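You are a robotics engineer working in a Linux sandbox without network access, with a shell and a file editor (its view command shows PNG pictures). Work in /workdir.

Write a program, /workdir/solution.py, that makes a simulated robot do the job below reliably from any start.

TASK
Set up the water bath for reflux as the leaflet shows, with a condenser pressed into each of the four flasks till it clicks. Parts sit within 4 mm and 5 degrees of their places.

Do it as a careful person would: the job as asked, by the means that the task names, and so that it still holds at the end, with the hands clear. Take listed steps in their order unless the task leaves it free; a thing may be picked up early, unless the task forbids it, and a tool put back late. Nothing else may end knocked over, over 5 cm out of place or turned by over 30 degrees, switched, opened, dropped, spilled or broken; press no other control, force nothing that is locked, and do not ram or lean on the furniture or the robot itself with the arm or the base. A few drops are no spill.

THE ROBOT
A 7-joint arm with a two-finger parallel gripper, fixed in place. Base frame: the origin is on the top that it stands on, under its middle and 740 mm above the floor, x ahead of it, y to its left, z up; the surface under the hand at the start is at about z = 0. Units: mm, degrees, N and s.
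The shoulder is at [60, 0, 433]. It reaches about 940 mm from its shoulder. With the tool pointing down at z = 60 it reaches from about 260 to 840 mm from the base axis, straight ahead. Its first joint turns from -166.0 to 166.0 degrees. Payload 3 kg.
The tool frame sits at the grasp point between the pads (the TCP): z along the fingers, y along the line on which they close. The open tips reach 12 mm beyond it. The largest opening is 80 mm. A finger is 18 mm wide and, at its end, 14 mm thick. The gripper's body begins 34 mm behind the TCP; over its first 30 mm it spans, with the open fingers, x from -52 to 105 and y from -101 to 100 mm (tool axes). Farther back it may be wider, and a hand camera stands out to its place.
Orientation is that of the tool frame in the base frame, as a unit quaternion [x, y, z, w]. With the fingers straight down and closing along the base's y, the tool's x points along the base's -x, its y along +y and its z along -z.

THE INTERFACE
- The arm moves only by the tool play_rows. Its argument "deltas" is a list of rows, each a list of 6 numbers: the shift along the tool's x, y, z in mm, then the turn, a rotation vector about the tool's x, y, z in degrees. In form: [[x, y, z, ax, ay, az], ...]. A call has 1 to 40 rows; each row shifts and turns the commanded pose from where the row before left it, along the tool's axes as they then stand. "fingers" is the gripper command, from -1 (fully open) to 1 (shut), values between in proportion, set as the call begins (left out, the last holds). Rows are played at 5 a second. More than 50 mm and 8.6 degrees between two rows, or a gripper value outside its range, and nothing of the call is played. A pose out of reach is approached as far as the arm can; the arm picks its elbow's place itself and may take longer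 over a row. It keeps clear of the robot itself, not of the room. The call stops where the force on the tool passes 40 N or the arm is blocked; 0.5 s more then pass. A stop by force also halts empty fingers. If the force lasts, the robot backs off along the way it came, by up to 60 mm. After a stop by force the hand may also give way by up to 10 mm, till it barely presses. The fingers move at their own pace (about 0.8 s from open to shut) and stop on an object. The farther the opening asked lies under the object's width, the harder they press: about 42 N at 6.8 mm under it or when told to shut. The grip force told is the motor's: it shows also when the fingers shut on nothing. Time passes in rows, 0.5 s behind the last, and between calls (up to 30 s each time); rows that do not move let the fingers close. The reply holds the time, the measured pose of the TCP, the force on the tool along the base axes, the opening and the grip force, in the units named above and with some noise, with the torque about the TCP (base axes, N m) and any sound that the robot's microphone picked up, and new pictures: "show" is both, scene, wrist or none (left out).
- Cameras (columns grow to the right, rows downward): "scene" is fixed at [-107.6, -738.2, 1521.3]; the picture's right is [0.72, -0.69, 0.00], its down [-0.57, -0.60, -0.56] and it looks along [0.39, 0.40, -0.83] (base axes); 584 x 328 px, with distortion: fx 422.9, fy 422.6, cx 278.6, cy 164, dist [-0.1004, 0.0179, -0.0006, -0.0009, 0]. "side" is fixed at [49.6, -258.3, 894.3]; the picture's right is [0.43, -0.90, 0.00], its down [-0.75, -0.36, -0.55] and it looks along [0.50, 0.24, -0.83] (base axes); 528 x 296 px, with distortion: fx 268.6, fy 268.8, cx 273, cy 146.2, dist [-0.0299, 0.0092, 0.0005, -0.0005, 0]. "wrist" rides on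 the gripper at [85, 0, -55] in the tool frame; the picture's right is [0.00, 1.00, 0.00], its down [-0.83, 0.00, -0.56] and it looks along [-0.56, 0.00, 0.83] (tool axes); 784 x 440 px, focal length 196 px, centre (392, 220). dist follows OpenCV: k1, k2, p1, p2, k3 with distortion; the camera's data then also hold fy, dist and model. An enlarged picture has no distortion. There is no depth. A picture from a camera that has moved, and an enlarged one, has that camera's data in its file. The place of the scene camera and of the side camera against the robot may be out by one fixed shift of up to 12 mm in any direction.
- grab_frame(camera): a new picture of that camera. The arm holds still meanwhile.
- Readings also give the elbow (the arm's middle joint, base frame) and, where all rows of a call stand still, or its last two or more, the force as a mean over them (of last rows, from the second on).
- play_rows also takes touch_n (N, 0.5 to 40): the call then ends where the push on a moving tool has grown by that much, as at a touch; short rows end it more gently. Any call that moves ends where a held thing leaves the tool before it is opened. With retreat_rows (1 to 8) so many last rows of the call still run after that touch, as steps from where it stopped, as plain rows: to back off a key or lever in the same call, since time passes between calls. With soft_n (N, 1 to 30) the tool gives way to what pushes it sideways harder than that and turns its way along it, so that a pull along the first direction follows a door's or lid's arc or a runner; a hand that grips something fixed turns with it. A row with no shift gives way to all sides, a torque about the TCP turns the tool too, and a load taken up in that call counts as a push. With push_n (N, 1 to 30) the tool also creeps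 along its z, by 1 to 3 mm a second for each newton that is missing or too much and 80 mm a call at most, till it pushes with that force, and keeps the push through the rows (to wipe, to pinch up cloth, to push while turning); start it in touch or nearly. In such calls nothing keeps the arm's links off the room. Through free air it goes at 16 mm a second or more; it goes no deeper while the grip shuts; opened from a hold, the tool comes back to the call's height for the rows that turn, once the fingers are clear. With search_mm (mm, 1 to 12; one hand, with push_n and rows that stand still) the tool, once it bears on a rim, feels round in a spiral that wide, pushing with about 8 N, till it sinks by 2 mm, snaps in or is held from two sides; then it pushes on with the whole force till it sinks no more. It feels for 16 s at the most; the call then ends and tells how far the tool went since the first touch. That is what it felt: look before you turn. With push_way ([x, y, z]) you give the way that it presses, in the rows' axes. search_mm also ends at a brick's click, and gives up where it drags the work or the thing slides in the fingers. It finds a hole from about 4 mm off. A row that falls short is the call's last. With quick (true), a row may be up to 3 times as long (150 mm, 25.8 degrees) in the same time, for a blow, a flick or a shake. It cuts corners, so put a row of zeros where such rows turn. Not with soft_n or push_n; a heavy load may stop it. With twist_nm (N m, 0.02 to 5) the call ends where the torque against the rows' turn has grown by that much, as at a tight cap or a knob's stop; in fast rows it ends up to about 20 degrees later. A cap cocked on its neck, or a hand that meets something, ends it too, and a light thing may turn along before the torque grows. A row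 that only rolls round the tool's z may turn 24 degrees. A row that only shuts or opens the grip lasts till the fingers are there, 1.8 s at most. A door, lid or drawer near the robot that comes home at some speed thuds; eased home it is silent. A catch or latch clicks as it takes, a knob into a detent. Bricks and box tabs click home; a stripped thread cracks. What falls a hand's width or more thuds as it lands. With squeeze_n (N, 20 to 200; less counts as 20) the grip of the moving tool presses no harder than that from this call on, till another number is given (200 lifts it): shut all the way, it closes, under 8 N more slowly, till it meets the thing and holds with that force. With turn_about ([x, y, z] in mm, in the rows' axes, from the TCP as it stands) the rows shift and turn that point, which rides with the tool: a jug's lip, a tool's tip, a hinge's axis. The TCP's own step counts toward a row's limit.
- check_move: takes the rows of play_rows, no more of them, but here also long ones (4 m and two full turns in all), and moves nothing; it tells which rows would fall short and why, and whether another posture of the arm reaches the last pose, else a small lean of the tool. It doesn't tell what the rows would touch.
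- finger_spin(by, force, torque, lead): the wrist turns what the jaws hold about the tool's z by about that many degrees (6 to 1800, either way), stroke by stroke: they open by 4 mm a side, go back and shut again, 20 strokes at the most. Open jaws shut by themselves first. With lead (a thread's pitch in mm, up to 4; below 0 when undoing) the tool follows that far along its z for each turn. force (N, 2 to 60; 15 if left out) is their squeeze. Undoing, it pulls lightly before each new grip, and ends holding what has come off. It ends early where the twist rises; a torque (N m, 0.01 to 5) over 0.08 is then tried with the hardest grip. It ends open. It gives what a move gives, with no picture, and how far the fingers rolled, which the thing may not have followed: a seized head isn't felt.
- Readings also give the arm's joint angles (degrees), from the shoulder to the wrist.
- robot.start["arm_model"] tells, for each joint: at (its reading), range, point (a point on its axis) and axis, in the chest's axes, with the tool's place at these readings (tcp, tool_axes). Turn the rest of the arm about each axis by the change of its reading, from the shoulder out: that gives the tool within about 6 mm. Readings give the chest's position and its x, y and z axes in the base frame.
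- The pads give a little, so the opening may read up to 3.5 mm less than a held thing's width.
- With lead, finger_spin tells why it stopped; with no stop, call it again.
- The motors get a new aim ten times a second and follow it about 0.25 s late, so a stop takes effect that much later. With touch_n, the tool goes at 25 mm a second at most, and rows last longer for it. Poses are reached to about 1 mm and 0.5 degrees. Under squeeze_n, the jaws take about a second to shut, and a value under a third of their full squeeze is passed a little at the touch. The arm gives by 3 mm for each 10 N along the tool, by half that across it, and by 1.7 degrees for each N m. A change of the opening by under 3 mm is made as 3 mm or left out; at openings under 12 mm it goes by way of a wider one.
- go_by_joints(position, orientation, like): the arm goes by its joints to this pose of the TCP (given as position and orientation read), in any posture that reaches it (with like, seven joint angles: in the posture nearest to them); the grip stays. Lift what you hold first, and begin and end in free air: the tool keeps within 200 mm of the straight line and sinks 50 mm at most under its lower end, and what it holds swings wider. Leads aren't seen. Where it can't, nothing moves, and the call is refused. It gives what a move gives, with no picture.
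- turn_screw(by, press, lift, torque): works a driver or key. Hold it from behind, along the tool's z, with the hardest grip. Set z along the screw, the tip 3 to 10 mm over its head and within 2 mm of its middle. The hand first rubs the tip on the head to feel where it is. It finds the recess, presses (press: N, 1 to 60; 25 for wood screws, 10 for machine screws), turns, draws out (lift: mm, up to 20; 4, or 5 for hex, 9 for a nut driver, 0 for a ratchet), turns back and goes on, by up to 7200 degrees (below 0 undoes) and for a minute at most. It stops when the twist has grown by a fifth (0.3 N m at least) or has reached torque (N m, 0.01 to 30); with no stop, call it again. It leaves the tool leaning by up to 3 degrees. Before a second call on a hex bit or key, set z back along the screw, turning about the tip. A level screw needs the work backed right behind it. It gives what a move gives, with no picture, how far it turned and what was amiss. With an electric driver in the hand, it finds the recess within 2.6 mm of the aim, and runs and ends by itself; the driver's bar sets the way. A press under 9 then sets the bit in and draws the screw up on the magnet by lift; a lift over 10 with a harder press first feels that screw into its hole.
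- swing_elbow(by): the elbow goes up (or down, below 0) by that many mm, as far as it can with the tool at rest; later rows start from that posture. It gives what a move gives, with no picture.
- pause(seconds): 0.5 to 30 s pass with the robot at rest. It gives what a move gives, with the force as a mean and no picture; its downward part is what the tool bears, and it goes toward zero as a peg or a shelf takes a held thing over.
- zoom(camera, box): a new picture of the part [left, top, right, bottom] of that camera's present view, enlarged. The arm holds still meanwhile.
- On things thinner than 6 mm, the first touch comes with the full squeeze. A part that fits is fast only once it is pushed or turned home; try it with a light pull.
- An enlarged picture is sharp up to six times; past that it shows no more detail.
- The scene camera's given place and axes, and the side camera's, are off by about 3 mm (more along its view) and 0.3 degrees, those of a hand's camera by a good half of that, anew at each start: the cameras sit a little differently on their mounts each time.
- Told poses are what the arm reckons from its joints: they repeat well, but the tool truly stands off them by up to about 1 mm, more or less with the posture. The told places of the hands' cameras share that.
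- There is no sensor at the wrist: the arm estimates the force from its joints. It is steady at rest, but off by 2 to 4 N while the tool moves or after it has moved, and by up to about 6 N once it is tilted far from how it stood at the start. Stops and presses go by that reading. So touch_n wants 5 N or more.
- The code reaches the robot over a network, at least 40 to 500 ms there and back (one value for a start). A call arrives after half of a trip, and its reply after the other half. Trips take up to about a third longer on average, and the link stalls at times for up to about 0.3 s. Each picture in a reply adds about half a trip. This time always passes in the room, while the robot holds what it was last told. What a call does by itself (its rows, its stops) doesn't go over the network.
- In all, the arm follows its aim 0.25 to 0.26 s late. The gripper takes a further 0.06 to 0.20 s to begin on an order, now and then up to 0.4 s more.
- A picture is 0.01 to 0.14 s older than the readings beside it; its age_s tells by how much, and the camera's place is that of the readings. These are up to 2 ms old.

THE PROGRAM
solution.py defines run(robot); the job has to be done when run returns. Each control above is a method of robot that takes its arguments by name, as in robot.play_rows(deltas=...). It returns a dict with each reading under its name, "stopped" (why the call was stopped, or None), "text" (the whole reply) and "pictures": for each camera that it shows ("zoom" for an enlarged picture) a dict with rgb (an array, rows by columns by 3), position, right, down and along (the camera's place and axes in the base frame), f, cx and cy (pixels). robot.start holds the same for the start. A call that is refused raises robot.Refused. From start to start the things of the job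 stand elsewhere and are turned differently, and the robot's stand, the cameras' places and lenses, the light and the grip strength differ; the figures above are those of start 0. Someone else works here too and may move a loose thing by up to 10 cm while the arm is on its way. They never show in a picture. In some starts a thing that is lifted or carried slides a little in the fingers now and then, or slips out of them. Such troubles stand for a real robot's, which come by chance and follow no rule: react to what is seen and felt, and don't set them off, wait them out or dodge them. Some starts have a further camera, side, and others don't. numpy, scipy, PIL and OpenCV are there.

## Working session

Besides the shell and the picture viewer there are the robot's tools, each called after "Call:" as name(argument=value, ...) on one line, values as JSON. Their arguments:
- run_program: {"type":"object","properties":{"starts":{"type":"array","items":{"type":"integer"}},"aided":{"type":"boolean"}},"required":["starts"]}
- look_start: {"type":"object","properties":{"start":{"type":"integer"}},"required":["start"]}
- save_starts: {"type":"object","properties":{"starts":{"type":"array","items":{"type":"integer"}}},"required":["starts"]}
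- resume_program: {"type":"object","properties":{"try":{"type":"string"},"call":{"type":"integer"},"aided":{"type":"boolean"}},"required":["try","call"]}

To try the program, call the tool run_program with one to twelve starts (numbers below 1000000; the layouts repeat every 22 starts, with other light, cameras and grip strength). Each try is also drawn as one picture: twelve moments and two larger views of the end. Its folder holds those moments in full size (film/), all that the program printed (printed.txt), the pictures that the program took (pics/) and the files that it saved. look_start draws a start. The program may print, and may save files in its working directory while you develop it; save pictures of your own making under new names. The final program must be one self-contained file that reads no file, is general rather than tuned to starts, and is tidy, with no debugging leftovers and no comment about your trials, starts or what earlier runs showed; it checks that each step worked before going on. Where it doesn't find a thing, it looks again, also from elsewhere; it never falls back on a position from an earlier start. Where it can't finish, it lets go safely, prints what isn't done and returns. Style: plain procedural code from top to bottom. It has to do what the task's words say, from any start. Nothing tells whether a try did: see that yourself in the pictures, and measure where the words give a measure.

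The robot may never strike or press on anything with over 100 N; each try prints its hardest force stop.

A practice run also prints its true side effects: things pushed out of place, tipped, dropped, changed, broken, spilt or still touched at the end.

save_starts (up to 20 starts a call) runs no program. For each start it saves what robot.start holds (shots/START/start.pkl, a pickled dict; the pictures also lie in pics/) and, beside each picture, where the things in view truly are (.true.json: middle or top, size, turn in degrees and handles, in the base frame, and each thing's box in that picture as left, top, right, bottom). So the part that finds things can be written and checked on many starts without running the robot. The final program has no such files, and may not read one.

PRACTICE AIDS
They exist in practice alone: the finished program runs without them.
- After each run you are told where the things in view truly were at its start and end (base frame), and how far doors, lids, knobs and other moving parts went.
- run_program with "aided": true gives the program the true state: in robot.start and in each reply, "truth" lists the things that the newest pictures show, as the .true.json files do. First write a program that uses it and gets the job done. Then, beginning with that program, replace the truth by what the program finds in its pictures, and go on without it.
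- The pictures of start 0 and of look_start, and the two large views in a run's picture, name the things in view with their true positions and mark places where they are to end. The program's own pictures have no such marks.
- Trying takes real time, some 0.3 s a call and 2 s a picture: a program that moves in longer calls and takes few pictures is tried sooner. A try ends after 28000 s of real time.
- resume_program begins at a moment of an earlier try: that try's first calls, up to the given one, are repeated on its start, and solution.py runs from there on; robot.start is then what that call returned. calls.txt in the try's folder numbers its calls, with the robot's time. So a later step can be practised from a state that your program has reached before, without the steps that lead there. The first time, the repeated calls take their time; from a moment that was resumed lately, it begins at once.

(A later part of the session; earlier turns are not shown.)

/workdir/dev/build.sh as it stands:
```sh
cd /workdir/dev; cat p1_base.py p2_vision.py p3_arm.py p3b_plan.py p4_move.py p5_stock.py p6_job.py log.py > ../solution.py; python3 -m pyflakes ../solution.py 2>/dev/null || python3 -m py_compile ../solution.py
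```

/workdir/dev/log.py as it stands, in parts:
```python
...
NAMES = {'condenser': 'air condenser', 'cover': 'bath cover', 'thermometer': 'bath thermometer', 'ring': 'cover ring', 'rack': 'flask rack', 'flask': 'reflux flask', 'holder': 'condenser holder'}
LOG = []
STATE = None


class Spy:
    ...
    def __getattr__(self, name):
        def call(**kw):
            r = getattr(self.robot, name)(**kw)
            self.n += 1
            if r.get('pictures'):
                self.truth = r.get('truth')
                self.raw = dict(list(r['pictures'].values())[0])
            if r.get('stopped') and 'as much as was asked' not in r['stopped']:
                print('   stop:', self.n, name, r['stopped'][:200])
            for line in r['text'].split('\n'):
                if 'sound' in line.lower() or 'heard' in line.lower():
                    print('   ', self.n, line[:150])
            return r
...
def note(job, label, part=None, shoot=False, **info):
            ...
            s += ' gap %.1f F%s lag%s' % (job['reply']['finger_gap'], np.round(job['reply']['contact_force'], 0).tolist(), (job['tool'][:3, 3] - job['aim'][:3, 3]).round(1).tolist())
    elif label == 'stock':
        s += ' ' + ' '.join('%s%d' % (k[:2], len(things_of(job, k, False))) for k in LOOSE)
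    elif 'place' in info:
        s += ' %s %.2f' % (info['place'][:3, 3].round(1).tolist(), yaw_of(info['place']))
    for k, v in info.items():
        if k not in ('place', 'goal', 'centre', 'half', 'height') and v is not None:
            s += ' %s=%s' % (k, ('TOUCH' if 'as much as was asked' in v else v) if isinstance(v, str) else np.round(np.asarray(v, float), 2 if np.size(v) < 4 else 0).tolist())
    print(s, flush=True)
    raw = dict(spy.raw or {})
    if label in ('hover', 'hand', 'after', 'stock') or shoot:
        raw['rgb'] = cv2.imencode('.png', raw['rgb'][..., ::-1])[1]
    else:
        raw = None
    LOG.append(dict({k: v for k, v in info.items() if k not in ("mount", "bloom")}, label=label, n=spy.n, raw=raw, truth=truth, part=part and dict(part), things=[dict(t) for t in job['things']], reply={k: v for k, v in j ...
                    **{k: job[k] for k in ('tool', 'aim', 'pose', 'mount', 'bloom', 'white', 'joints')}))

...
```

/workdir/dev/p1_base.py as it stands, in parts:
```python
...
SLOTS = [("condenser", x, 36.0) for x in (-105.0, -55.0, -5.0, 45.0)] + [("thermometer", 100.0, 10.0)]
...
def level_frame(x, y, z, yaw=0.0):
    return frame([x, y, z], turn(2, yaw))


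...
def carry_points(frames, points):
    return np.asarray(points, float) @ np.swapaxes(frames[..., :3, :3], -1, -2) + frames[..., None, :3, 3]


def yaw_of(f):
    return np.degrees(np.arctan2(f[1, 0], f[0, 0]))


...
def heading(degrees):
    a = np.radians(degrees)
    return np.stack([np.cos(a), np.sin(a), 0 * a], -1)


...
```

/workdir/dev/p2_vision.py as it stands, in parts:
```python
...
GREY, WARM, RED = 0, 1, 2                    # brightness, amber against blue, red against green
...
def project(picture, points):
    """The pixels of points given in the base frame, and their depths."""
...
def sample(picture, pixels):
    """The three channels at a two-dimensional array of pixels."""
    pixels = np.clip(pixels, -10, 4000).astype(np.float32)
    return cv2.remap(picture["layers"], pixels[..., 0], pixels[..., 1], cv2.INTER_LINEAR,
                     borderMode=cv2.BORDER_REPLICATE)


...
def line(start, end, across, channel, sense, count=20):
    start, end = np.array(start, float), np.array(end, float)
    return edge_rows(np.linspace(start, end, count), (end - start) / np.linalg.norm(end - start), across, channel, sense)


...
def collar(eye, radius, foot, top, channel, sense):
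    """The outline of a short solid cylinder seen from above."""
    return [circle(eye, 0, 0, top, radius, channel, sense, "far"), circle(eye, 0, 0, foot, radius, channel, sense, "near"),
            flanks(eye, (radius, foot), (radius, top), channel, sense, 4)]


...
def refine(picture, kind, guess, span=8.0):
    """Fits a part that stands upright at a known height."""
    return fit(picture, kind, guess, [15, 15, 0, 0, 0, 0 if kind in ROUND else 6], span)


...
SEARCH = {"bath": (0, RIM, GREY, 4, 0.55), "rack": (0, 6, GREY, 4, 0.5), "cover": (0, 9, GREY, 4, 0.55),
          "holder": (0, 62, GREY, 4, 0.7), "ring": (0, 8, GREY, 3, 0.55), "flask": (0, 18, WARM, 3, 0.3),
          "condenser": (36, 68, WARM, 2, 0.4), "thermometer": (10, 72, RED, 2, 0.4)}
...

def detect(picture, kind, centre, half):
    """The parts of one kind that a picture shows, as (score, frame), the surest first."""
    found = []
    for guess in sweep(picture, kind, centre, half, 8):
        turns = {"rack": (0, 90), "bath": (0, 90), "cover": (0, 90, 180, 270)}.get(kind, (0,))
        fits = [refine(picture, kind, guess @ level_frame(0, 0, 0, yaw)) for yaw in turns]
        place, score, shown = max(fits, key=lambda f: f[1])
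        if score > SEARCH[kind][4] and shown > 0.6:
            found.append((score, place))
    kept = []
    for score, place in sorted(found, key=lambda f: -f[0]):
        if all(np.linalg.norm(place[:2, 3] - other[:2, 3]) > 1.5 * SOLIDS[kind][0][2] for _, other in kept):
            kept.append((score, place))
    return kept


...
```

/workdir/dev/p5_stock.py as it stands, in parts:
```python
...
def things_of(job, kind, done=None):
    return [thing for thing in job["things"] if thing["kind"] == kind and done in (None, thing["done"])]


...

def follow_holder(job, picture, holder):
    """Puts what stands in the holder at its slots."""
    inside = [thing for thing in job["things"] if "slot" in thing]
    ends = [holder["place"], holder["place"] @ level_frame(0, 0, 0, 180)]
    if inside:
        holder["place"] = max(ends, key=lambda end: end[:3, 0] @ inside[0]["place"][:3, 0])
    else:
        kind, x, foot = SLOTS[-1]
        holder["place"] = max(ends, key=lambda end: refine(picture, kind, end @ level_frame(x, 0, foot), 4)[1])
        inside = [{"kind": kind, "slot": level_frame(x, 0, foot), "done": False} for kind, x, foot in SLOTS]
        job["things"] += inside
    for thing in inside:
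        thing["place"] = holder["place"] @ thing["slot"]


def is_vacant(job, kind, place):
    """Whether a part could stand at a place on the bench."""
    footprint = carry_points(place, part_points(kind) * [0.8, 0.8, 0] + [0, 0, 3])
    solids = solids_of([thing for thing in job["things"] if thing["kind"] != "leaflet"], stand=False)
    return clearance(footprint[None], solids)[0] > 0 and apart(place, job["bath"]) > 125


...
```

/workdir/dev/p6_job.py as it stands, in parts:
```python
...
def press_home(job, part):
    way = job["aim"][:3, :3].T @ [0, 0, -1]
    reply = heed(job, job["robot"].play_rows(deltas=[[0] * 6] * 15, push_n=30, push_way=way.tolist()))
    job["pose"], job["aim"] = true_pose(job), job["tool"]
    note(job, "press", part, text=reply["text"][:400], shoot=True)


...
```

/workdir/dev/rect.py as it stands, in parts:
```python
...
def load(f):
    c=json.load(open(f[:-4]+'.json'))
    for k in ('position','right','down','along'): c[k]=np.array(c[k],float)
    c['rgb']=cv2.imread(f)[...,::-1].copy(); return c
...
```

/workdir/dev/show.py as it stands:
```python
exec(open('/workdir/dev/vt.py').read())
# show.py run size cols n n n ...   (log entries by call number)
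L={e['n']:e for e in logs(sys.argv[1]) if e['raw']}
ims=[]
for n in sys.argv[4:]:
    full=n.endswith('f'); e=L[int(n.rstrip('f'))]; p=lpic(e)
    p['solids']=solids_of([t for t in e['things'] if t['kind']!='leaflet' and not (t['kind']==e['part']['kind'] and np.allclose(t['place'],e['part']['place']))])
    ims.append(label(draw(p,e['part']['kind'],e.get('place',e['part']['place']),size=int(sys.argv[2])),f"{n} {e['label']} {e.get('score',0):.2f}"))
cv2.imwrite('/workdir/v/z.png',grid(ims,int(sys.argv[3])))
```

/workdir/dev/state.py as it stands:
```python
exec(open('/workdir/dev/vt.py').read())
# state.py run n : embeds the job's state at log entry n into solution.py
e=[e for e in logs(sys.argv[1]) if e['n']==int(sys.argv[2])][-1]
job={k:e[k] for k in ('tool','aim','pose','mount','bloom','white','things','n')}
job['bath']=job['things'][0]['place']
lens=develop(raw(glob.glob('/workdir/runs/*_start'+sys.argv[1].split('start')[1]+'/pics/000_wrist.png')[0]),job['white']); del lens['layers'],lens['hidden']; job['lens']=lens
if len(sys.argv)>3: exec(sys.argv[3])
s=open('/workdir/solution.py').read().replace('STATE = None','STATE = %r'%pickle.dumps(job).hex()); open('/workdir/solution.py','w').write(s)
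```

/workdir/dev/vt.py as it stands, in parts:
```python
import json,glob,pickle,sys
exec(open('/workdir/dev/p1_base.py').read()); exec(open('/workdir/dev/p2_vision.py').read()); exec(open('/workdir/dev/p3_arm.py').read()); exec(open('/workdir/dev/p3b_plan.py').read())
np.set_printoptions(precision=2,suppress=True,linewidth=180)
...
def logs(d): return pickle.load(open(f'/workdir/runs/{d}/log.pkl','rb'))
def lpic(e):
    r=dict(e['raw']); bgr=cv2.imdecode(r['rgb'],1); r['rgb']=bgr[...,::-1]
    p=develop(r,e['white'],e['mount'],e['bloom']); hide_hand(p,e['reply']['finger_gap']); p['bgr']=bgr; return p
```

View /workdir/v/z.png

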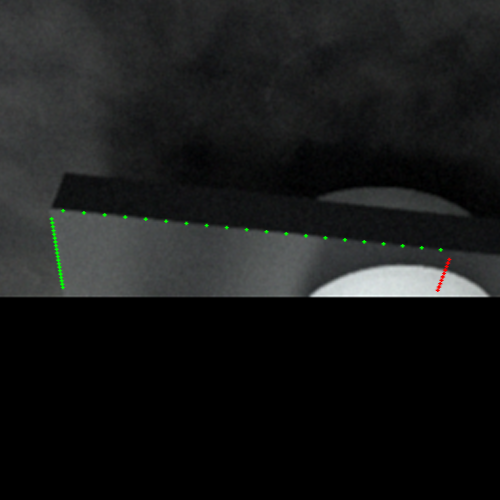

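```bash
cd /workdir; python3 - <<'EOF'
s=open('dev/p2_vision.py').read()
s=s.replace('''        turns = {"rack": (0, 90), "bath": (0, 90), "cover": (0, 90, 180, 270)}.get(kind, (0,))
        fits = [refine(picture, kind, guess @ level_frame(0, 0, 0, yaw)) for yaw in turns]
        place, score, shown = max(fits, key=lambda f: f[1])
        if score > SEARCH[kind][4] and shown > 0.6:
            found.append((score, place))''','''        turns = {"rack": (0, 90), "bath": (0, 90), "cover": (0, 90, 180, 270)}.get(kind, (0,))
        fits = [refine(picture, kind, guess @ level_frame(0, 0, 0, yaw)) for yaw in turns]
        place, score, shown = max(fits, key=lambda f: f[1])
        if kind == "holder":
            place = max((place, place @ level_frame(0, 0, 0, 180)), key=lambda end: slot_colours(picture, end).sum())
            score *= slot_colours(picture, place).max() > 0.1
        if score > SEARCH[kind][4] and shown > 0.8:
            found.append((score, place))''')
s=s.replace('''def detect(picture''','''def slot_colours(picture, holder):
    """How strongly each slot of the holder shows the colour of its part's collar."""
    colours = []
    for kind, x, _ in SLOTS:
        radius, height, channel, sense = (12, 74, WARM, -1) if kind == "condenser" else (6, 78, RED, 1)
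        points = carry_points(holder, radius * heading(np.arange(0, 360, 15.0)) + [x, 0, height])
        colours.append(sense * sample(picture, project(picture, points)[0][None])[..., channel].mean())
    return np.array(colours)


def detect(picture''')
open('dev/p2_vision.py','w').write(s)
s=open('dev/p5_stock.py').read()
a=s.index('def follow_holder'); b=s.index('def is_vacant')
s=s[:a]+'''def follow_holder(job, holder):
    """Puts what stands in the holder at its slots."""
    if not things_of(job, "condenser"):
        job["things"] += [{"kind": kind, "slot": level_frame(x, 0, foot), "done": False} for kind, x, foot in SLOTS]
    for thing in job["things"]:
        if "slot" in thing:
            thing["place"] = holder["place"] @ thing["slot"]


'''+s[b:]
s=s.replace('follow_holder(job, picture, holder)','follow_holder(job, holder)')
open('dev/p5_stock.py','w').write(s)
EOF
cat > /tmp/d.py <<'EOF'
exec(open('/workdir/dev/vt.py').read())
for e in logs('011_start5')[:60]:
    if e['label']=='stock':
        p=lpic(e); print(e['n'],[(round(s,2),q[:2,3],round(yaw_of(q)),slot_colours(p,q),slot_colours(p,q@level_frame(0,0,0,180))) for s,q in detect(p,'holder',e['centre'],240)])
EOF
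python3 /tmp/d.py; sh dev/build.sh; python3 dev/state.py 011_start5 252 "job['things']=[t for t in job['things'] if t['kind'] not in ('holder','condenser','thermometer')]"
```

```text
25 []
28 [(np.float64(1.0), array([766.25, 159.68]), -19, array([0.37, 0.35, 0.35, 0.35, 0.42], dtype=float32), array([-0.14,  0.18,  0.19,  0.21, -0.1 ], dtype=float32))]
31 []
34 []
56 [(np.float64(0.99), array([766.36, 159.4 ]), -19, array([0.33, 0.34, 0.34, 0.36, 0.48], dtype=float32), array([-0.15,  0.18,  0.2 ,  0.22, -0.1 ], dtype=float32))]
78 [(np.float64(0.99), array([765.56, 159.04]), -19, array([0.35, 0.32, 0.31, 0.33, 0.37], dtype=float32), array([-0.14,  0.15,  0.16,  0.16, -0.08], dtype=float32))]
100 []
122 []
144 []
168 [(np.float64(1.0), array([765.84, 158.65]), -19, array([0.32, 0.32, 0.35, 0.36, 0.49], dtype=float32), array([-0.17,  0.17,  0.18,  0.18, -0.09], dtype=float32))]
```

Call:
resume_program(try="011_start5", call=252, aided=true)

```text
start 5: the program ran to its end; ended at 555 s after 125 calls; force stops 0; side effects: none; picture: runs/013_start5/film.png
truly, at the start (base frame, mm): flask rack middle [255.0, 190.0, 36.0], turned 3.0 degrees; bath cover middle [236.0, -30.0, 18.0], turned 0.0 degrees; reflux flask middle [668.0, 5.0, 55.0], turned 162.0 degrees; cover ring middle [415.0, -112.0, 12.0], turned -171.0 degrees; reflux flask middle [779.0, -7.0, 55.0], turned 180.0 degrees; cover ring middle [540.0, -79.0, 12.0], turned 170.0 degrees; reflux flask middle [916.0, 6.0, 55.0], turned -169.0 degrees; cover ring middle [664.0, -117.0, 12.0], turned -171.0 degrees; reflux flask middle [889.0, -89.0, 55.0], turned 165.0 degrees; cover ring middle [767.0, -98.0, 12.0], turned 174.0 degrees; bath thermometer middle [861.0, 130.0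, 101.0], turned 161.0 degrees; air condenser middle [668.0, 197.0, 124.0], turned 161.0 degrees; air condenser middle [715.0, 180.0, 124.0], turned 161.0 degrees; air condenser middle [762.0, 164.0, 124.0], turned 161.0 degrees; air condenser middle [810.0, 148.0, 124.0], turned 161.0 degrees; leaflet middle [419.0, 418.0, 133.0], turned -1.0 degrees
truly, at the end (base frame, mm): flask rack middle [510.0, 80.0, 62.0], turned -1.0 degrees; bath cover middle [510.0, 80.0, 117.0], turned 0.0 degrees; reflux flask middle [556.0, 124.0, 85.0], turned -140.0 degrees; cover ring middle [466.0, 124.0, 115.0], turned -137.0 degrees; reflux flask middle [556.0, 35.0, 85.0], turned 170.0 degrees; cover ring middle [554.0, 125.0, 115.0], turned -167.0 degrees; reflux flask middle [467.0, 36.0, 85.0], turned -122.0 degrees; cover ring middle [554.0, 36.0, 115.0], turned -156.0 degrees; reflux flask middle [468.0, 124.0, 85.0], turned -157.0 degrees; cover ring middle [466.0, 37.0, 115.0], turned -173.0 degrees; bath thermometer middle [509.0, 156.0, 148.0], turned 174.0 degrees; air condenser middle [556.0, 124.0, 202.0], turned 157.0 degrees; air condenser middle [556.0, 35.0, 202.0], turned 135.0 degrees; air condenser middle [468.0, 124.0, 202.0], turned 164.0 degrees; air condenser middle [467.0, 36.0, 202.0], turned 155.0 degrees
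e[466, 123, 240] tilt0 err[-1.1, -0.5, -0.3] lean 0.2 togoal[-0.0, -0.4, 37.7] gap 20.2 F[-1.0, -1.0, 1.0] lag[-0.1, 0.3, -0.3]
347  510s down condenser true[467, 124, 203] tilt0 err[-1.0, -0.8, 0.2] lean 0.2 togoal[1.1, 0.3, 1.2] gap 20.2 F[-1.0, -1.0, 3.0] lag[0.0, 0.0, 0.0] text=TOUCH
    348 heard: snap
349  514s press condenser true[469, 125, 202] tilt1 err[-3.0, -1.8, 1.2] gap 20.2 F[-4.0, -1.0, 28.0] lag[0.0, 0.0, 0.0] text=time: 513.7
position: [468.3, 124.3, 274.2]
orientation: [0.115, 0.993, 0.0, 0.008]
contact_force: [-3.6, -0.6, 28.4]
mean force: [-2.65, -1.45, 26.89]
moment: [-0.16, 0.05, 0.27]
finger_gap: 20.2
gripper_force: 21.8
joint angles: [14.6, -4.8, 2.4, 151.4, -0.3, 32.7, 30.5]
elbow: [113.0, 17.1, 754.8]
joints allow a turn about the tool's z of: [90.0, -240.0]
chest position: [-0.1, -0.1, 433.0]
ches
352  517s after condenser true[468, 124, 202] tilt0 err[-1.2, -0.9, 0.0] lean 0.0 moved[0.6, 0.1, 0.0] togoal[1.7, 0.4, 0.0] score=0.84 shown=1.0
356  522s stock ho1 ra0 co0 fl0 ri0
356  522s plan grip=[56.0, 0.0, 158.0, 0.0] cost=8.59 want=[11.0, 45.0, -0.0, 57.0, 0.0, 79.0, -45.0]
360  527s hover condenser true[810, 148, 124] tilt0 err[-1.8, -2.2, 0.0] lean 0.0 moved[0.3, 0.1, 0.0] score=0.76 shown=1.0
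363  532s grip condenser true[810, 148, 124] tilt0 err[-1.8, -2.2, 0.1] lean 0.0 gap 20.0 F[0.0, -1.0, 2.0] lag[0.3, -0.0, -0.3]
366  540s hand condenser true[466, 36, 248] tilt0 err[-1.4, -0.7, -2.2] lean 0.5 moved[-0.0, 0.7, -2.4] score=0.96 shown=1.0
368  541s entry condenser true[466, 36, 240] tilt0 err[-0.8, -1.4, 0.2] lean 0.2 togoal[0.8, 0.1, 38.2] gap 20.0 F[-1.0, -0.0, 0.0] lag[0.1, -0.3, 0.6]
371  546s down condenser true[466, 36, 203] tilt0 err[-0.9, -1.7, 0.2] lean 0.4 togoal[0.4, -1.0, 1.2] gap 20.0 F[1.0, 0.0, 2.0] lag[0.0, 0.0, 0.0] text=TOUCH
    372 heard: snap
373  549s press condenser true[468, 36, 202] tilt1 err[-2.9, -1.7, 1.2] gap 20.0 F[-1.0, -1.0, 29.0] lag[0.0, 0.0, 0.0] text=time: 549.2
position: [467.4, 35.0, 274.1]
orientation: [-0.422, 0.907, -0.003, 0.004]
contact_force: [-1.3, -1.2, 28.9]
mean force: [-1.37, -1.38, 27.0]
moment: [-0.11, 0.45, 0.14]
finger_gap: 20.0
gripper_force: 22.1
joint angles: [6.0, -7.5, -1.1, 154.4, -0.7, 32.7, -44.4]
elbow: [100.9, 3.1, 757.0]
joints allow a turn about the tool's z of: [160.0, -160.0]
chest position: [-0.1, -0.1, 433.0]
c
376  553s after condenser true[467, 36, 202] tilt0 err[-1.4, -1.1, 0.0] lean 0.0 moved[0.4, 1.2, 0.0] togoal[0.8, 0.2, 0.0] score=0.84 shown=1.0
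```

```bash
cd /workdir; grep -E "^ *[0-9]+ " runs/013_start5/printed.txt | head -34 | cut -c1-190; rm -f v/z.png; python3 - <<'EOF'
import pickle
L=pickle.load(open('/workdir/runs/013_start5/log.pkl','rb'))
print([(e['n'],e['label']) for e in L if e['raw'] and e['part']][:18])
EOF
```

```text
256  381s stock ho0 ra0 co0 fl0 ri0
259  385s stock ho1 ra0 co0 fl0 ri0
262  389s stock ho1 ra0 co0 fl0 ri0
262  389s plan grip=[9.0, 7.0, 162.0, 0.0] cost=18.06 want=[9.0, 56.0, -0.0, 39.0, 0.0, 78.0, 0.0]
266  394s hover thermometer true[861, 130, 101] tilt0 err[-0.6, -2.0, -0.5] lean 0.0 moved[-0.6, 0.5, 0.0] score=0.93 shown=1.0
269  399s grip thermometer true[861, 130, 101] tilt0 err[-0.6, -1.9, -0.5] lean 0.0 gap 6.7 F[0.0, -1.0, 1.0] lag[-0.6, 0.3, 0.6]
272  407s hand thermometer true[510, 156, 217] tilt0 err[-0.1, -1.0, -2.1] lean 0.2 moved[0.5, 0.2, -1.8] score=0.92 shown=0.88
274  408s entry thermometer true[510, 155, 210] tilt0 err[-0.5, -0.7, 0.1] lean 0.5 togoal[1.2, -0.1, 63.6] gap 6.7 F[1.0, -0.0, 1.0] lag[-0.1, 0.1, -0.5]
277  414s down thermometer true[510, 156, 148] tilt0 err[-1.0, -1.0, -0.5] lean 0.2 togoal[-0.4, 0.4, 1.0] gap 6.4 F[0.0, -2.0, 1.0] lag[0.0, 0.0, 0.0] text=TOUCH
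280  417s after thermometer true[509, 156, 148] tilt0 err[-1.7, -2.3, -1.5] lean 0.0 moved[-1.5, -1.1, 0.0] togoal[-1.9, -0.8, 0.0] score=0.81 shown=1.0
284  421s stock ho1 ra0 co0 fl0 ri0
284  421s plan grip=[168.0, 0.0, 158.0, 0.0] cost=9.27 want=[18.0, 17.0, 0.0, 101.0, 0.0, 62.0, -150.0]
288  428s hover condenser true[668, 197, 124] tilt0 err[-0.5, -2.6, 0.0] lean 0.0 moved[2.2, -1.0, 0.0] score=1.0 shown=0.31
291  432s grip condenser true[668, 197, 124] tilt0 err[-0.5, -2.8, 0.1] lean 0.1 gap 20.0 F[2.0, -1.0, 4.0] lag[0.2, -0.8, -0.1]
294  437s hand condenser true[553, 124, 247] tilt1 err[-0.3, -1.4, -2.4] lean 0.2 moved[-0.5, 0.5, -2.1] score=0.97 shown=1.0
296  438s entry condenser true[553, 124, 241] tilt1 err[0.1, -1.7, -0.6] lean 0.2 togoal[-0.1, 0.1, 38.4] gap 20.0 F[1.0, -1.0, 1.0] lag[0.1, -0.4, 0.4]
299  443s down condenser true[554, 124, 203] tilt1 err[0.1, -1.7, 0.1] lean 0.2 togoal[1.4, -0.1, 1.1] gap 20.0 F[-0.0, -1.0, 2.0] lag[0.0, 0.0, 0.0] text=TOUCH
    300 heard: snap
301  446s press condenser true[556, 124, 202] tilt0 err[-1.9, -1.7, 1.1] gap 20.0 F[-1.0, -2.0, 30.0] lag[0.0, 0.0, 0.0] text=time: 446.3
304  450s after condenser true[556, 124, 202] tilt0 err[-1.0, -1.6, 0.0] lean 0.0 moved[0.5, 0.2, 0.0] togoal[1.9, 0.1, 0.0] score=0.85 shown=1.0
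308  455s stock ho1 ra0 co0 fl0 ri0
308  455s plan grip=[-30.0, 0.0, 158.0, 0.0] cost=9.75 want=[15.0, 25.0, 0.0, 90.0, 0.0, 66.0, 45.0]
312  461s hover condenser true[715, 180, 124] tilt0 err[-1.1, -1.2, 0.0] lean 0.0 moved[-0.6, 0.1, 0.0] score=0.81 shown=1.0
315  466s grip condenser true[715, 180, 124] tilt0 err[-1.1, -1.4, -0.0] lean 0.1 gap 20.0 F[-1.0, -1.0, 3.0] lag[0.4, -0.4, 0.4]
318  471s hand condenser true[554, 35, 247] tilt1 err[-0.6, -1.3, -2.6] lean 0.8 moved[0.7, -0.7, -2.0] score=0.96 shown=1.0
320  472s entry condenser true[554, 35, 241] tilt1 err[-1.6, -0.5, -0.7] lean 0.2 togoal[-0.5, 0.5, 38.3] gap 20.0 F[-1.0, -2.0, 0.0] lag[-0.1, -0.0, 0.5]
323  476s down condenser true[554, 35, 203] tilt1 err[-0.8, -1.0, 0.2] lean 0.3 togoal[0.8, -0.5, 1.2] gap 20.0 F[-0.0, -3.0, 2.0] lag[0.0, 0.0, 0.0] text=TOUCH
    324 heard: snap
325  480s press condenser true[556, 35, 202] tilt1 err[-2.8, -1.0, 1.2] gap 20.0 F[-1.0, -1.0, 29.0] lag[0.0, 0.0, 0.0] text=time: 479.9
328  484s after condenser true[556, 35, 202] tilt0 err[-1.5, -0.7, 0.0] lean 0.0 moved[0.9, 0.4, 0.0] togoal[1.7, -0.1, 0.0] score=0.86 shown=1.0
332  488s stock ho1 ra0 co0 fl0 ri0
332  488s plan grip=[-17.0, 0.0, 158.0, 0.0] cost=9.46 want=[13.0, 33.0, 0.0, 76.0, 0.0, 71.0, 30.0]
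336  492s hover condenser true[762, 164, 124] tilt0 err[-0.7, -1.4, 0.0] lean 0.0 moved[0.6, 0.3, 0.0] score=0.8 shown=1.0
339  497s grip condenser true[762, 164, 124] tilt0 err[-0.7, -1.4, -0.1] lean 0.0 gap 20.2 F[-1.0, -2.0, -0.0] lag[-0.0, -0.2, -0.8]
[(266, 'hover'), (272, 'hand'), (274, 'entry'), (277, 'down'), (280, 'after'), (288, 'hover'), (294, 'hand'), (296, 'entry'), (299, 'down'), (301, 'press'), (304, 'after'), (312, 'hover'), (318, 'hand'), (320, 'entry'), (323, 'down'), (325, 'press'), (328, 'after'), (336, 'hover')]
```

View /workdir/runs/013_start5/film.png

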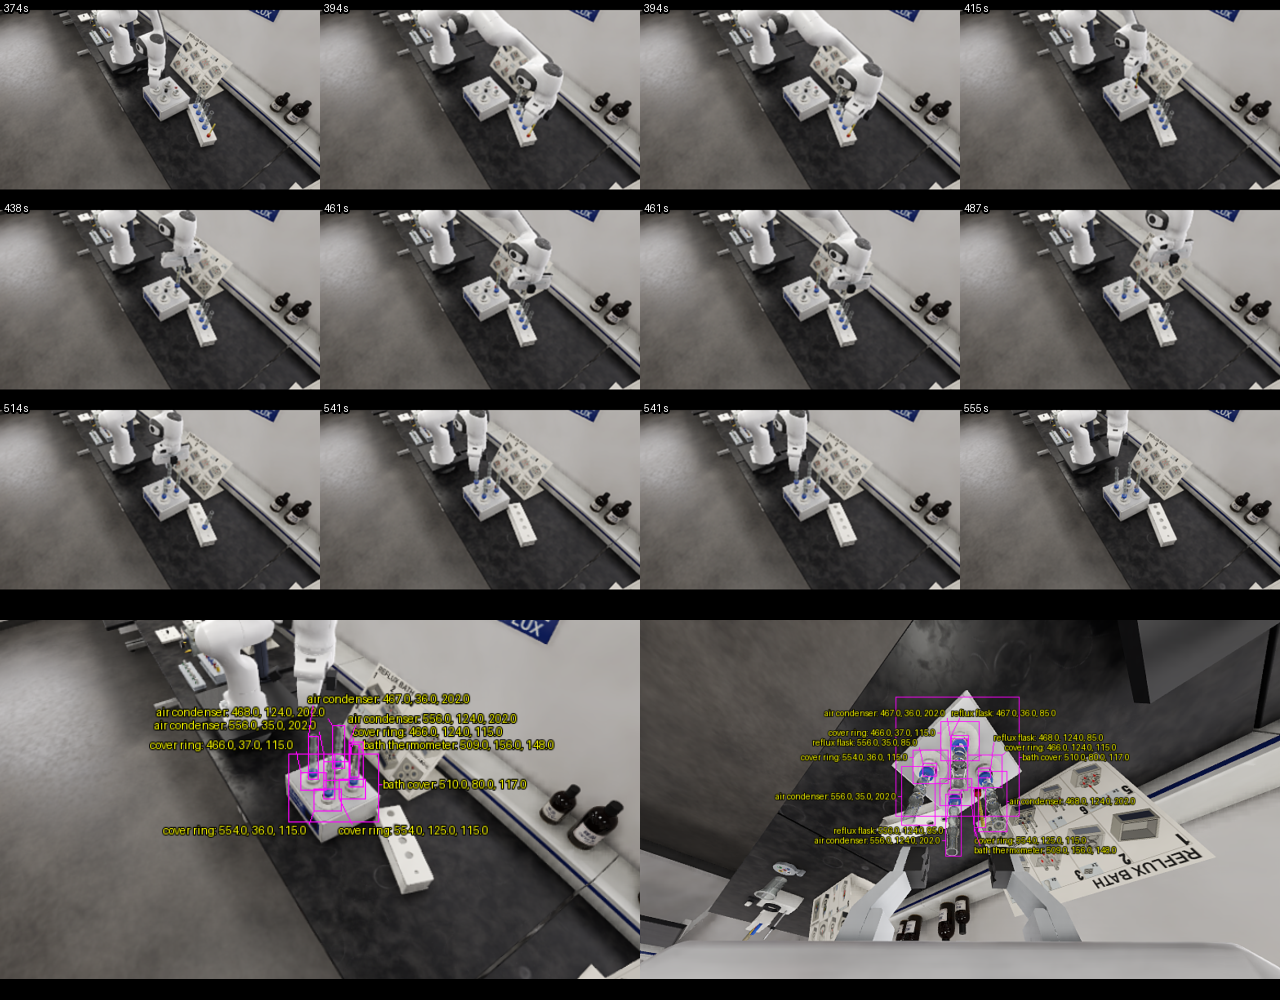

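```bash
cd /workdir; python3 - <<'EOF'
s=open('dev/log.py').read()
s=s.replace("LOG = []\n","LOG = []\nOUT = open('log.txt', 'w')\n")
s=s.replace("print(s, flush=True)","print(s, file=OUT, flush=True)\n    if label == 'TROUBLE':\n        print(s[:110])")
s=s.replace("print('   stop:', self.n, name, r['stopped'][:200])","print('   stop:', self.n, name, r['stopped'][:250], file=OUT)")
s=s.replace("print('   ', self.n, line[:150])","print('   ', self.n, line[:150], file=OUT)")
open('dev/log.py','w').write(s)
s=open('dev/p6_job.py').read()
s=s.replace('note(job, "press", part, text=reply["text"][:400], shoot=True)','note(job, "press", part, shoot=True)')
open('dev/p6_job.py','w').write(s)
EOF
sh dev/build.sh
```

```text
(no output)
```

Call:
run_program(starts=[32,33,40,35,23,22], aided=true)

```text
start 32: the program ran to its end; ended at 209 s after 114 calls; force stops 0; side effects: none; picture: runs/014_start32/film.png
truly, at the start (base frame, mm): flask rack middle [297.0, 193.0, 36.0], turned 1.0 degrees; bath cover middle [281.0, -20.0, 18.0], turned 1.0 degrees; reflux flask middle [691.0, 8.0, 55.0], turned 167.0 degrees; cover ring middle [463.0, -77.0, 12.0], turned 179.0 degrees; reflux flask middle [787.0, -2.0, 55.0], turned 180.0 degrees; cover ring middle [562.0, -91.0, 12.0], turned 177.0 degrees; reflux flask middle [923.0, 26.0, 55.0], turned 149.0 degrees; cover ring middle [679.0, -96.0, 12.0], turned -174.0 degrees; reflux flask middle [931.0, -91.0, 55.0], turned -177.0 degrees; cover ring middle [804.0, -111.0, 12.0], turned 169.0 degrees; bath thermometer middle [930.0, 214.0, 101.0], turned -163.0 degrees; air condenser middle [735.0, 153.0, 124.0], turned -163.0 degrees; air condenser middle [782.0, 168.0, 124.0], turned -163.0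 degrees; air condenser middle [830.0, 182.0, 124.0], turned -163.0 degrees; air condenser middle [878.0, 197.0, 124.0], turned -163.0 degrees
truly, at the end (base frame, mm): flask rack middle [509.0, 79.0, 62.0], turned 0.0 degrees; bath cover middle [281.0, -20.0, 18.0], turned 1.0 degrees; reflux flask middle [691.0, 8.0, 55.0], turned 167.0 degrees; cover ring middle [463.0, -77.0, 12.0], turned 179.0 degrees; reflux flask middle [787.0, -2.0, 55.0], turned 180.0 degrees; cover ring middle [562.0, -91.0, 12.0], turned 177.0 degrees; reflux flask middle [923.0, 26.0, 55.0], turned 149.0 degrees; cover ring middle [679.0, -96.0, 12.0], turned -174.0 degrees; reflux flask middle [931.0, -91.0, 55.0], turned -177.0 degrees; cover ring middle [804.0, -111.0, 12.0], turned 169.0 degrees; bath thermometer middle [930.0, 214.0, 101.0], turned -163.0 degrees; air condenser middle [735.0, 153.0, 124.0], turned -163.0 degrees; air condenser middle [782.0, 168.0, 124.0], turned -163.0 degrees; air condenser middle [830.0, 182.0, 124.0], turned -163.0 degrees; air condenser middle [878.0, 197.0, 124.0], turned -163.0 degrees
 44   86s TROUBLE text=it is not where it was
 77  141s TROUBLE text=it does not go into its place
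 83  150s TROUBLE text=none was found
112  204s TROUBLE text=none was found
Not done: a rack is not in place

start 33: the program ran to its end; ended at 211 s after 127 calls; force stops 0; side effects: none; picture: runs/014_start33/film.png
truly, at the start (base frame, mm): flask rack middle [67.0, -824.0, 36.0], turned 94.0 degrees; bath cover middle [308.0, -787.0, 18.0], turned 92.0 degrees; reflux flask middle [162.0, -392.0, 55.0], turned -119.0 degrees; cover ring middle [320.0, -614.0, 12.0], turned -90.0 degrees; reflux flask middle [159.0, -269.0, 55.0], turned -84.0 degrees; cover ring middle [327.0, -498.0, 12.0], turned -86.0 degrees; reflux flask middle [225.0, -147.0, 55.0], turned -101.0 degrees; cover ring middle [360.0, -381.0, 12.0], turned -107.0 degrees; reflux flask middle [363.0, -181.0, 55.0], turned -92.0 degrees; cover ring middle [347.0, -269.0, 12.0], turned -90.0 degrees; bath thermometer middle [58.0, -192.0, 101.0], turned -89.0 degrees; air condenser middle [61.0, -397.0, 124.0], turned -89.0 degrees; air condenser middle [60.0, -347.0, 124.0], turned -89.0 degrees; air condenser middle [60.0, -297.0, 124.0], turned -89.0 degrees; air condenser middle [59.0, -247.0, 124.0], turned -89.0 degrees
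truly, at the end (base frame, mm): flask rack middle [171.0, -532.0, 101.0], turned 90.0 degrees; bath cover middle [308.0, -787.0, 18.0], turned 92.0 degrees; reflux flask middle [162.0, -392.0, 55.0], turned -119.0 degrees; cover ring middle [320.0, -614.0, 12.0], turned -90.0 degrees; reflux flask middle [159.0, -269.0, 55.0], turned -84.0 degrees; cover ring middle [327.0, -498.0, 12.0], turned -86.0 degrees; reflux flask middle [225.0, -147.0, 55.0], turned -101.0 degrees; cover ring middle [360.0, -381.0, 12.0], turned -107.0 degrees; reflux flask middle [363.0, -181.0, 55.0], turned -92.0 degrees; cover ring middle [347.0, -269.0, 12.0], turned -90.0 degrees; bath thermometer middle [58.0, -192.0, 101.0], turned -89.0 degrees; air condenser middle [61.0, -397.0, 124.0], turned -89.0 degrees; air condenser middle [60.0, -347.0, 124.0], turned -89.0 degrees; air condenser middle [60.0, -297.0, 124.0], turned -89.0 degrees; air condenser middle [59.0, -247.0, 124.0], turned -89.0 degrees
 61  100s TROUBLE text=it does not go into its place
 67  108s TROUBLE text=none was found
 96  159s TROUBLE text=none was found
125  207s TROUBLE text=none was found
Not done: a rack is not in place

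start 40: the program ran to its end; ended at 467 s after 326 calls; force stops 0; side effects: none; picture: runs/014_start40/film.png
truly, at the start (base frame, mm): flask rack middle [70.0, 306.0, 36.0], turned 44.0 degrees; bath cover middle [242.0, 153.0, 18.0], turned 44.0 degrees; reflux flask middle [453.0, 494.0, 55.0], turned -135.0 degrees; cover ring middle [407.0, 252.0, 12.0], turned -135.0 degrees; reflux flask middle [550.0, 557.0, 55.0], turned -141.0 degrees; cover ring middle [473.0, 332.0, 12.0], turned -126.0 degrees; reflux flask middle [628.0, 648.0, 55.0], turned -120.0 degrees; cover ring middle [546.0, 420.0, 12.0], turned -136.0 degrees; reflux flask middle [709.0, 599.0, 55.0], turned -137.0 degrees; cover ring middle [643.0, 506.0, 12.0], turned -120.0 degrees; bath thermometer middle [539.0, 716.0, 101.0], turned -145.0 degrees; air condenser middle [372.0, 598.0, 124.0], turned -145.0 degrees; air condenser middle [413.0, 626.0, 124.0], turned -145.0 degrees; air condenser middle [453.0, 655.0, 124.0], turned -145.0 degrees; air condenser middle [494.0, 684.0, 124.0], turned -145.0 degrees; condenser holder middle [457.0, 658.0, 31.0], turned 35.0 degrees
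truly, at the end (base frame, mm): flask rack middle [306.0, 418.0, 62.0], turned 45.0 degrees; bath cover middle [304.0, 417.0, 117.0], turned 46.0 degrees; reflux flask middle [305.0, 481.0, 85.0], turned -93.0 degrees; cover ring middle [366.0, 419.0, 115.0], turned -112.0 degrees; reflux flask middle [367.0, 419.0, 85.0], turned -136.0 degrees; cover ring middle [304.0, 479.0, 115.0], turned -102.0 degrees; reflux flask middle [242.0, 418.0, 85.0], turned -55.0 degrees; cover ring middle [243.0, 418.0, 115.0], turned -105.0 degrees; reflux flask middle [305.0, 355.0, 85.0], turned -76.0 degrees; cover ring middle [306.0, 355.0, 115.0], turned -107.0 degrees; bath thermometer middle [250.0, 470.0, 148.0], turned -138.0 degrees; air condenser middle [372.0, 598.0, 124.0], turned -145.0 degrees; air condenser middle [413.0, 626.0, 124.0], turned -145.0 degrees; air condenser middle [453.0, 655.0, 124.0], turned -145.0 degrees; air condenser middle [494.0, 684.0, 124.0], turned -145.0 degrees; condenser holder middle [457.0, 658.0, 31.0], turned 35.0 degrees
293  428s TROUBLE text=it is not where it was
303  439s TROUBLE text=it is not where it was
313  451s TROUBLE text=it is not where it was
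323  462s TROUBLE text=it is not where it was
Not done: a condenser is not in place

start 35: the program ran to its end; ended at 232 s after 130 calls; force stops 0; side effects: none; picture: runs/014_start35/film.png
truly, at the start (base frame, mm): flask rack middle [51.0, -821.0, 36.0], turned 86.0 degrees; bath cover middle [274.0, -796.0, 18.0], turned 96.0 degrees; reflux flask middle [236.0, -378.0, 55.0], turned -62.0 degrees; cover ring middle [341.0, -611.0, 12.0], turned -97.0 degrees; reflux flask middle [215.0, -262.0, 55.0], turned -101.0 degrees; cover ring middle [345.0, -492.0, 12.0], turned -72.0 degrees; reflux flask middle [220.0, -119.0, 55.0], turned -98.0 degrees; cover ring middle [355.0, -368.0, 12.0], turned -84.0 degrees; reflux flask middle [355.0, -126.0, 55.0], turned -69.0 degrees; cover ring middle [341.0, -242.0, 12.0], turned -81.0 degrees; bath thermometer middle [104.0, -184.0, 101.0], turned -113.0 degrees; air condenser middle [25.0, -373.0, 124.0], turned -113.0 degrees; air condenser middle [44.0, -327.0, 124.0], turned -113.0 degrees; air condenser middle [64.0, -281.0, 124.0], turned -113.0 degrees; air condenser middle [83.0, -235.0, 124.0], turned -113.0 degrees; condenser holder middle [66.0, -276.0, 31.0], turned 67.0 degrees
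truly, at the end (base frame, mm): flask rack middle [170.0, -531.0, 101.0], turned 90.0 degrees; bath cover middle [274.0, -796.0, 18.0], turned 96.0 degrees; reflux flask middle [236.0, -378.0, 55.0], turned -62.0 degrees; cover ring middle [341.0, -611.0, 12.0], turned -97.0 degrees; reflux flask middle [215.0, -262.0, 55.0], turned -101.0 degrees; cover ring middle [345.0, -492.0, 12.0], turned -72.0 degrees; reflux flask middle [220.0, -119.0, 55.0], turned -98.0 degrees; cover ring middle [355.0, -368.0, 12.0], turned -84.0 degrees; reflux flask middle [355.0, -126.0, 55.0], turned -69.0 degrees; cover ring middle [341.0, -242.0, 12.0], turned -81.0 degrees; bath thermometer middle [104.0, -184.0, 101.0], turned -113.0 degrees; air condenser middle [25.0, -373.0, 124.0], turned -113.0 degrees; air condenser middle [44.0, -327.0, 124.0], turned -113.0 degrees; air condenser middle [64.0, -281.0, 124.0], turned -113.0 degrees; air condenser middle [83.0, -235.0, 124.0], turned -113.0 degrees; leaflet middle [-164.0, -526.0, 133.0], turned 91.0 degrees
 64  114s TROUBLE text=it does not go into its place
 70  123s TROUBLE text=none was found
 99  176s TROUBLE text=none was found
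128  227s TROUBLE text=none was found
Not done: a rack is not in place

start 23: the program ran to its end; ended at 317 s after 215 calls; force stops 0; side effects: none; picture: runs/014_start23/film.png
truly, at the start (base frame, mm): flask rack middle [56.0, 318.0, 36.0], turned 51.0 degrees; bath cover middle [239.0, 156.0, 18.0], turned 47.0 degrees; reflux flask middle [456.0, 473.0, 55.0], turned -108.0 degrees; cover ring middle [404.0, 248.0, 12.0], turned -141.0 degrees; reflux flask middle [515.0, 586.0, 55.0], turned -99.0 degrees; cover ring middle [464.0, 327.0, 12.0], turned -135.0 degrees; reflux flask middle [614.0, 661.0, 55.0], turned -140.0 degrees; cover ring middle [570.0, 401.0, 12.0], turned -134.0 degrees; reflux flask middle [724.0, 564.0, 55.0], turned -145.0 degrees; cover ring middle [638.0, 483.0, 12.0], turned -144.0 degrees; bath thermometer middle [466.0, 710.0, 101.0], turned -155.0 degrees; air condenser middle [280.0, 625.0, 124.0], turned -155.0 degrees; air condenser middle [325.0, 645.0, 124.0], turned -155.0 degrees; air condenser middle [371.0, 666.0, 124.0], turned -155.0 degrees; air condenser middle [416.0, 687.0, 124.0], turned -155.0 degrees; leaflet middle [86.0, 673.0, 133.0], turned 43.0 degrees
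truly, at the end (base frame, mm): flask rack middle [305.0, 417.0, 62.0], turned 44.0 degrees; bath cover middle [239.0, 156.0, 18.0], turned 47.0 degrees; reflux flask middle [305.0, 480.0, 85.0], turned -50.0 degrees; cover ring middle [404.0, 248.0, 12.0], turned -141.0 degrees; reflux flask middle [367.0, 418.0, 85.0], turned -81.0 degrees; cover ring middle [464.0, 327.0, 12.0], turned -135.0 degrees; reflux flask middle [709.0, 672.0, 55.0], turned -137.0 degrees; cover ring middle [570.0, 401.0, 12.0], turned -134.0 degrees; reflux flask middle [241.0, 419.0, 85.0], turned 169.0 degrees; cover ring middle [638.0, 483.0, 12.0], turned -144.0 degrees; bath thermometer middle [466.0, 710.0, 101.0], turned -155.0 degrees; air condenser middle [280.0, 625.0, 124.0], turned -155.0 degrees; air condenser middle [325.0, 645.0, 124.0], turned -155.0 degrees; air condenser middle [371.0, 666.0, 124.0], turned -155.0 degrees; air condenser middle [416.0, 687.0, 124.0], turned -155.0 degrees; condenser holder middle [375.0, 668.0, 31.0], turned 25.0 degrees
 61   92s TROUBLE text=it does not go into its place
 94  132s TROUBLE text=it does not go into its place
170  242s TROUBLE text=it is not where it was
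198  290s TROUBLE text=it is out of reach
203  297s TROUBLE text=it is out of reach
208  305s TROUBLE text=it is out of reach
213  312s TROUBLE text=it is out of reach
Not done: a flask is not in place

start 22: the program ran to its end; ended at 463 s after 332 calls; force stops 0; side effects: none; picture: runs/014_start22/film.png
truly, at the start (base frame, mm): flask rack middle [268.0, 175.0, 36.0], turned -2.0 degrees; bath cover middle [273.0, -43.0, 18.0], turned -2.0 degrees; reflux flask middle [705.0, 7.0, 55.0], turned -179.0 degrees; cover ring middle [451.0, -82.0, 12.0], turned 177.0 degrees; reflux flask middle [794.0, 8.0, 55.0], turned 169.0 degrees; cover ring middle [552.0, -105.0, 12.0], turned 172.0 degrees; reflux flask middle [920.0, 5.0, 55.0], turned 176.0 degrees; cover ring middle [671.0, -116.0, 12.0], turned -178.0 degrees; reflux flask middle [904.0, -84.0, 55.0], turned -173.0 degrees; cover ring middle [798.0, -98.0, 12.0], turned 171.0 degrees; bath thermometer middle [886.0, 111.0, 101.0], turned 157.0 degrees; air condenser middle [698.0, 191.0, 124.0], turned 157.0 degrees; air condenser middle [744.0, 171.0, 124.0], turned 157.0 degrees; air condenser middle [790.0, 152.0, 124.0], turned 157.0 degrees; air condenser middle [836.0, 132.0, 124.0], turned 157.0 degrees
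truly, at the end (base frame, mm): flask rack middle [511.0, 80.0, 62.0], turned -1.0 degrees; bath cover middle [509.0, 81.0, 117.0], turned 0.0 degrees; reflux flask middle [556.0, 125.0, 85.0], turned -135.0 degrees; cover ring middle [451.0, -82.0, 12.0], turned 177.0 degrees; reflux flask middle [552.0, 35.0, 85.0], turned 171.0 degrees; cover ring middle [553.0, 125.0, 115.0], turned -165.0 degrees; reflux flask middle [467.0, 36.0, 85.0], turned -155.0 degrees; cover ring middle [553.0, 37.0, 115.0], turned -150.0 degrees; reflux flask middle [467.0, 124.0, 85.0], turned -127.0 degrees; cover ring middle [798.0, -98.0, 12.0], turned 171.0 degrees; bath thermometer middle [886.0, 111.0, 101.0], turned 157.0 degrees; air condenser middle [698.0, 191.0, 124.0], turned 157.0 degrees; air condenser middle [744.0, 171.0, 124.0], turned 157.0 degrees; air condenser middle [790.0, 152.0, 124.0], turned 157.0 degrees; air condenser middle [836.0, 132.0, 124.0], turned 157.0 degrees
221  328s TROUBLE text=it does not go into its place
257  372s TROUBLE text=it does not go into its place
293  415s TROUBLE text=it does not go into its place
329  459s TROUBLE text=it does not go into its place
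Not done: a ring is not in place
```

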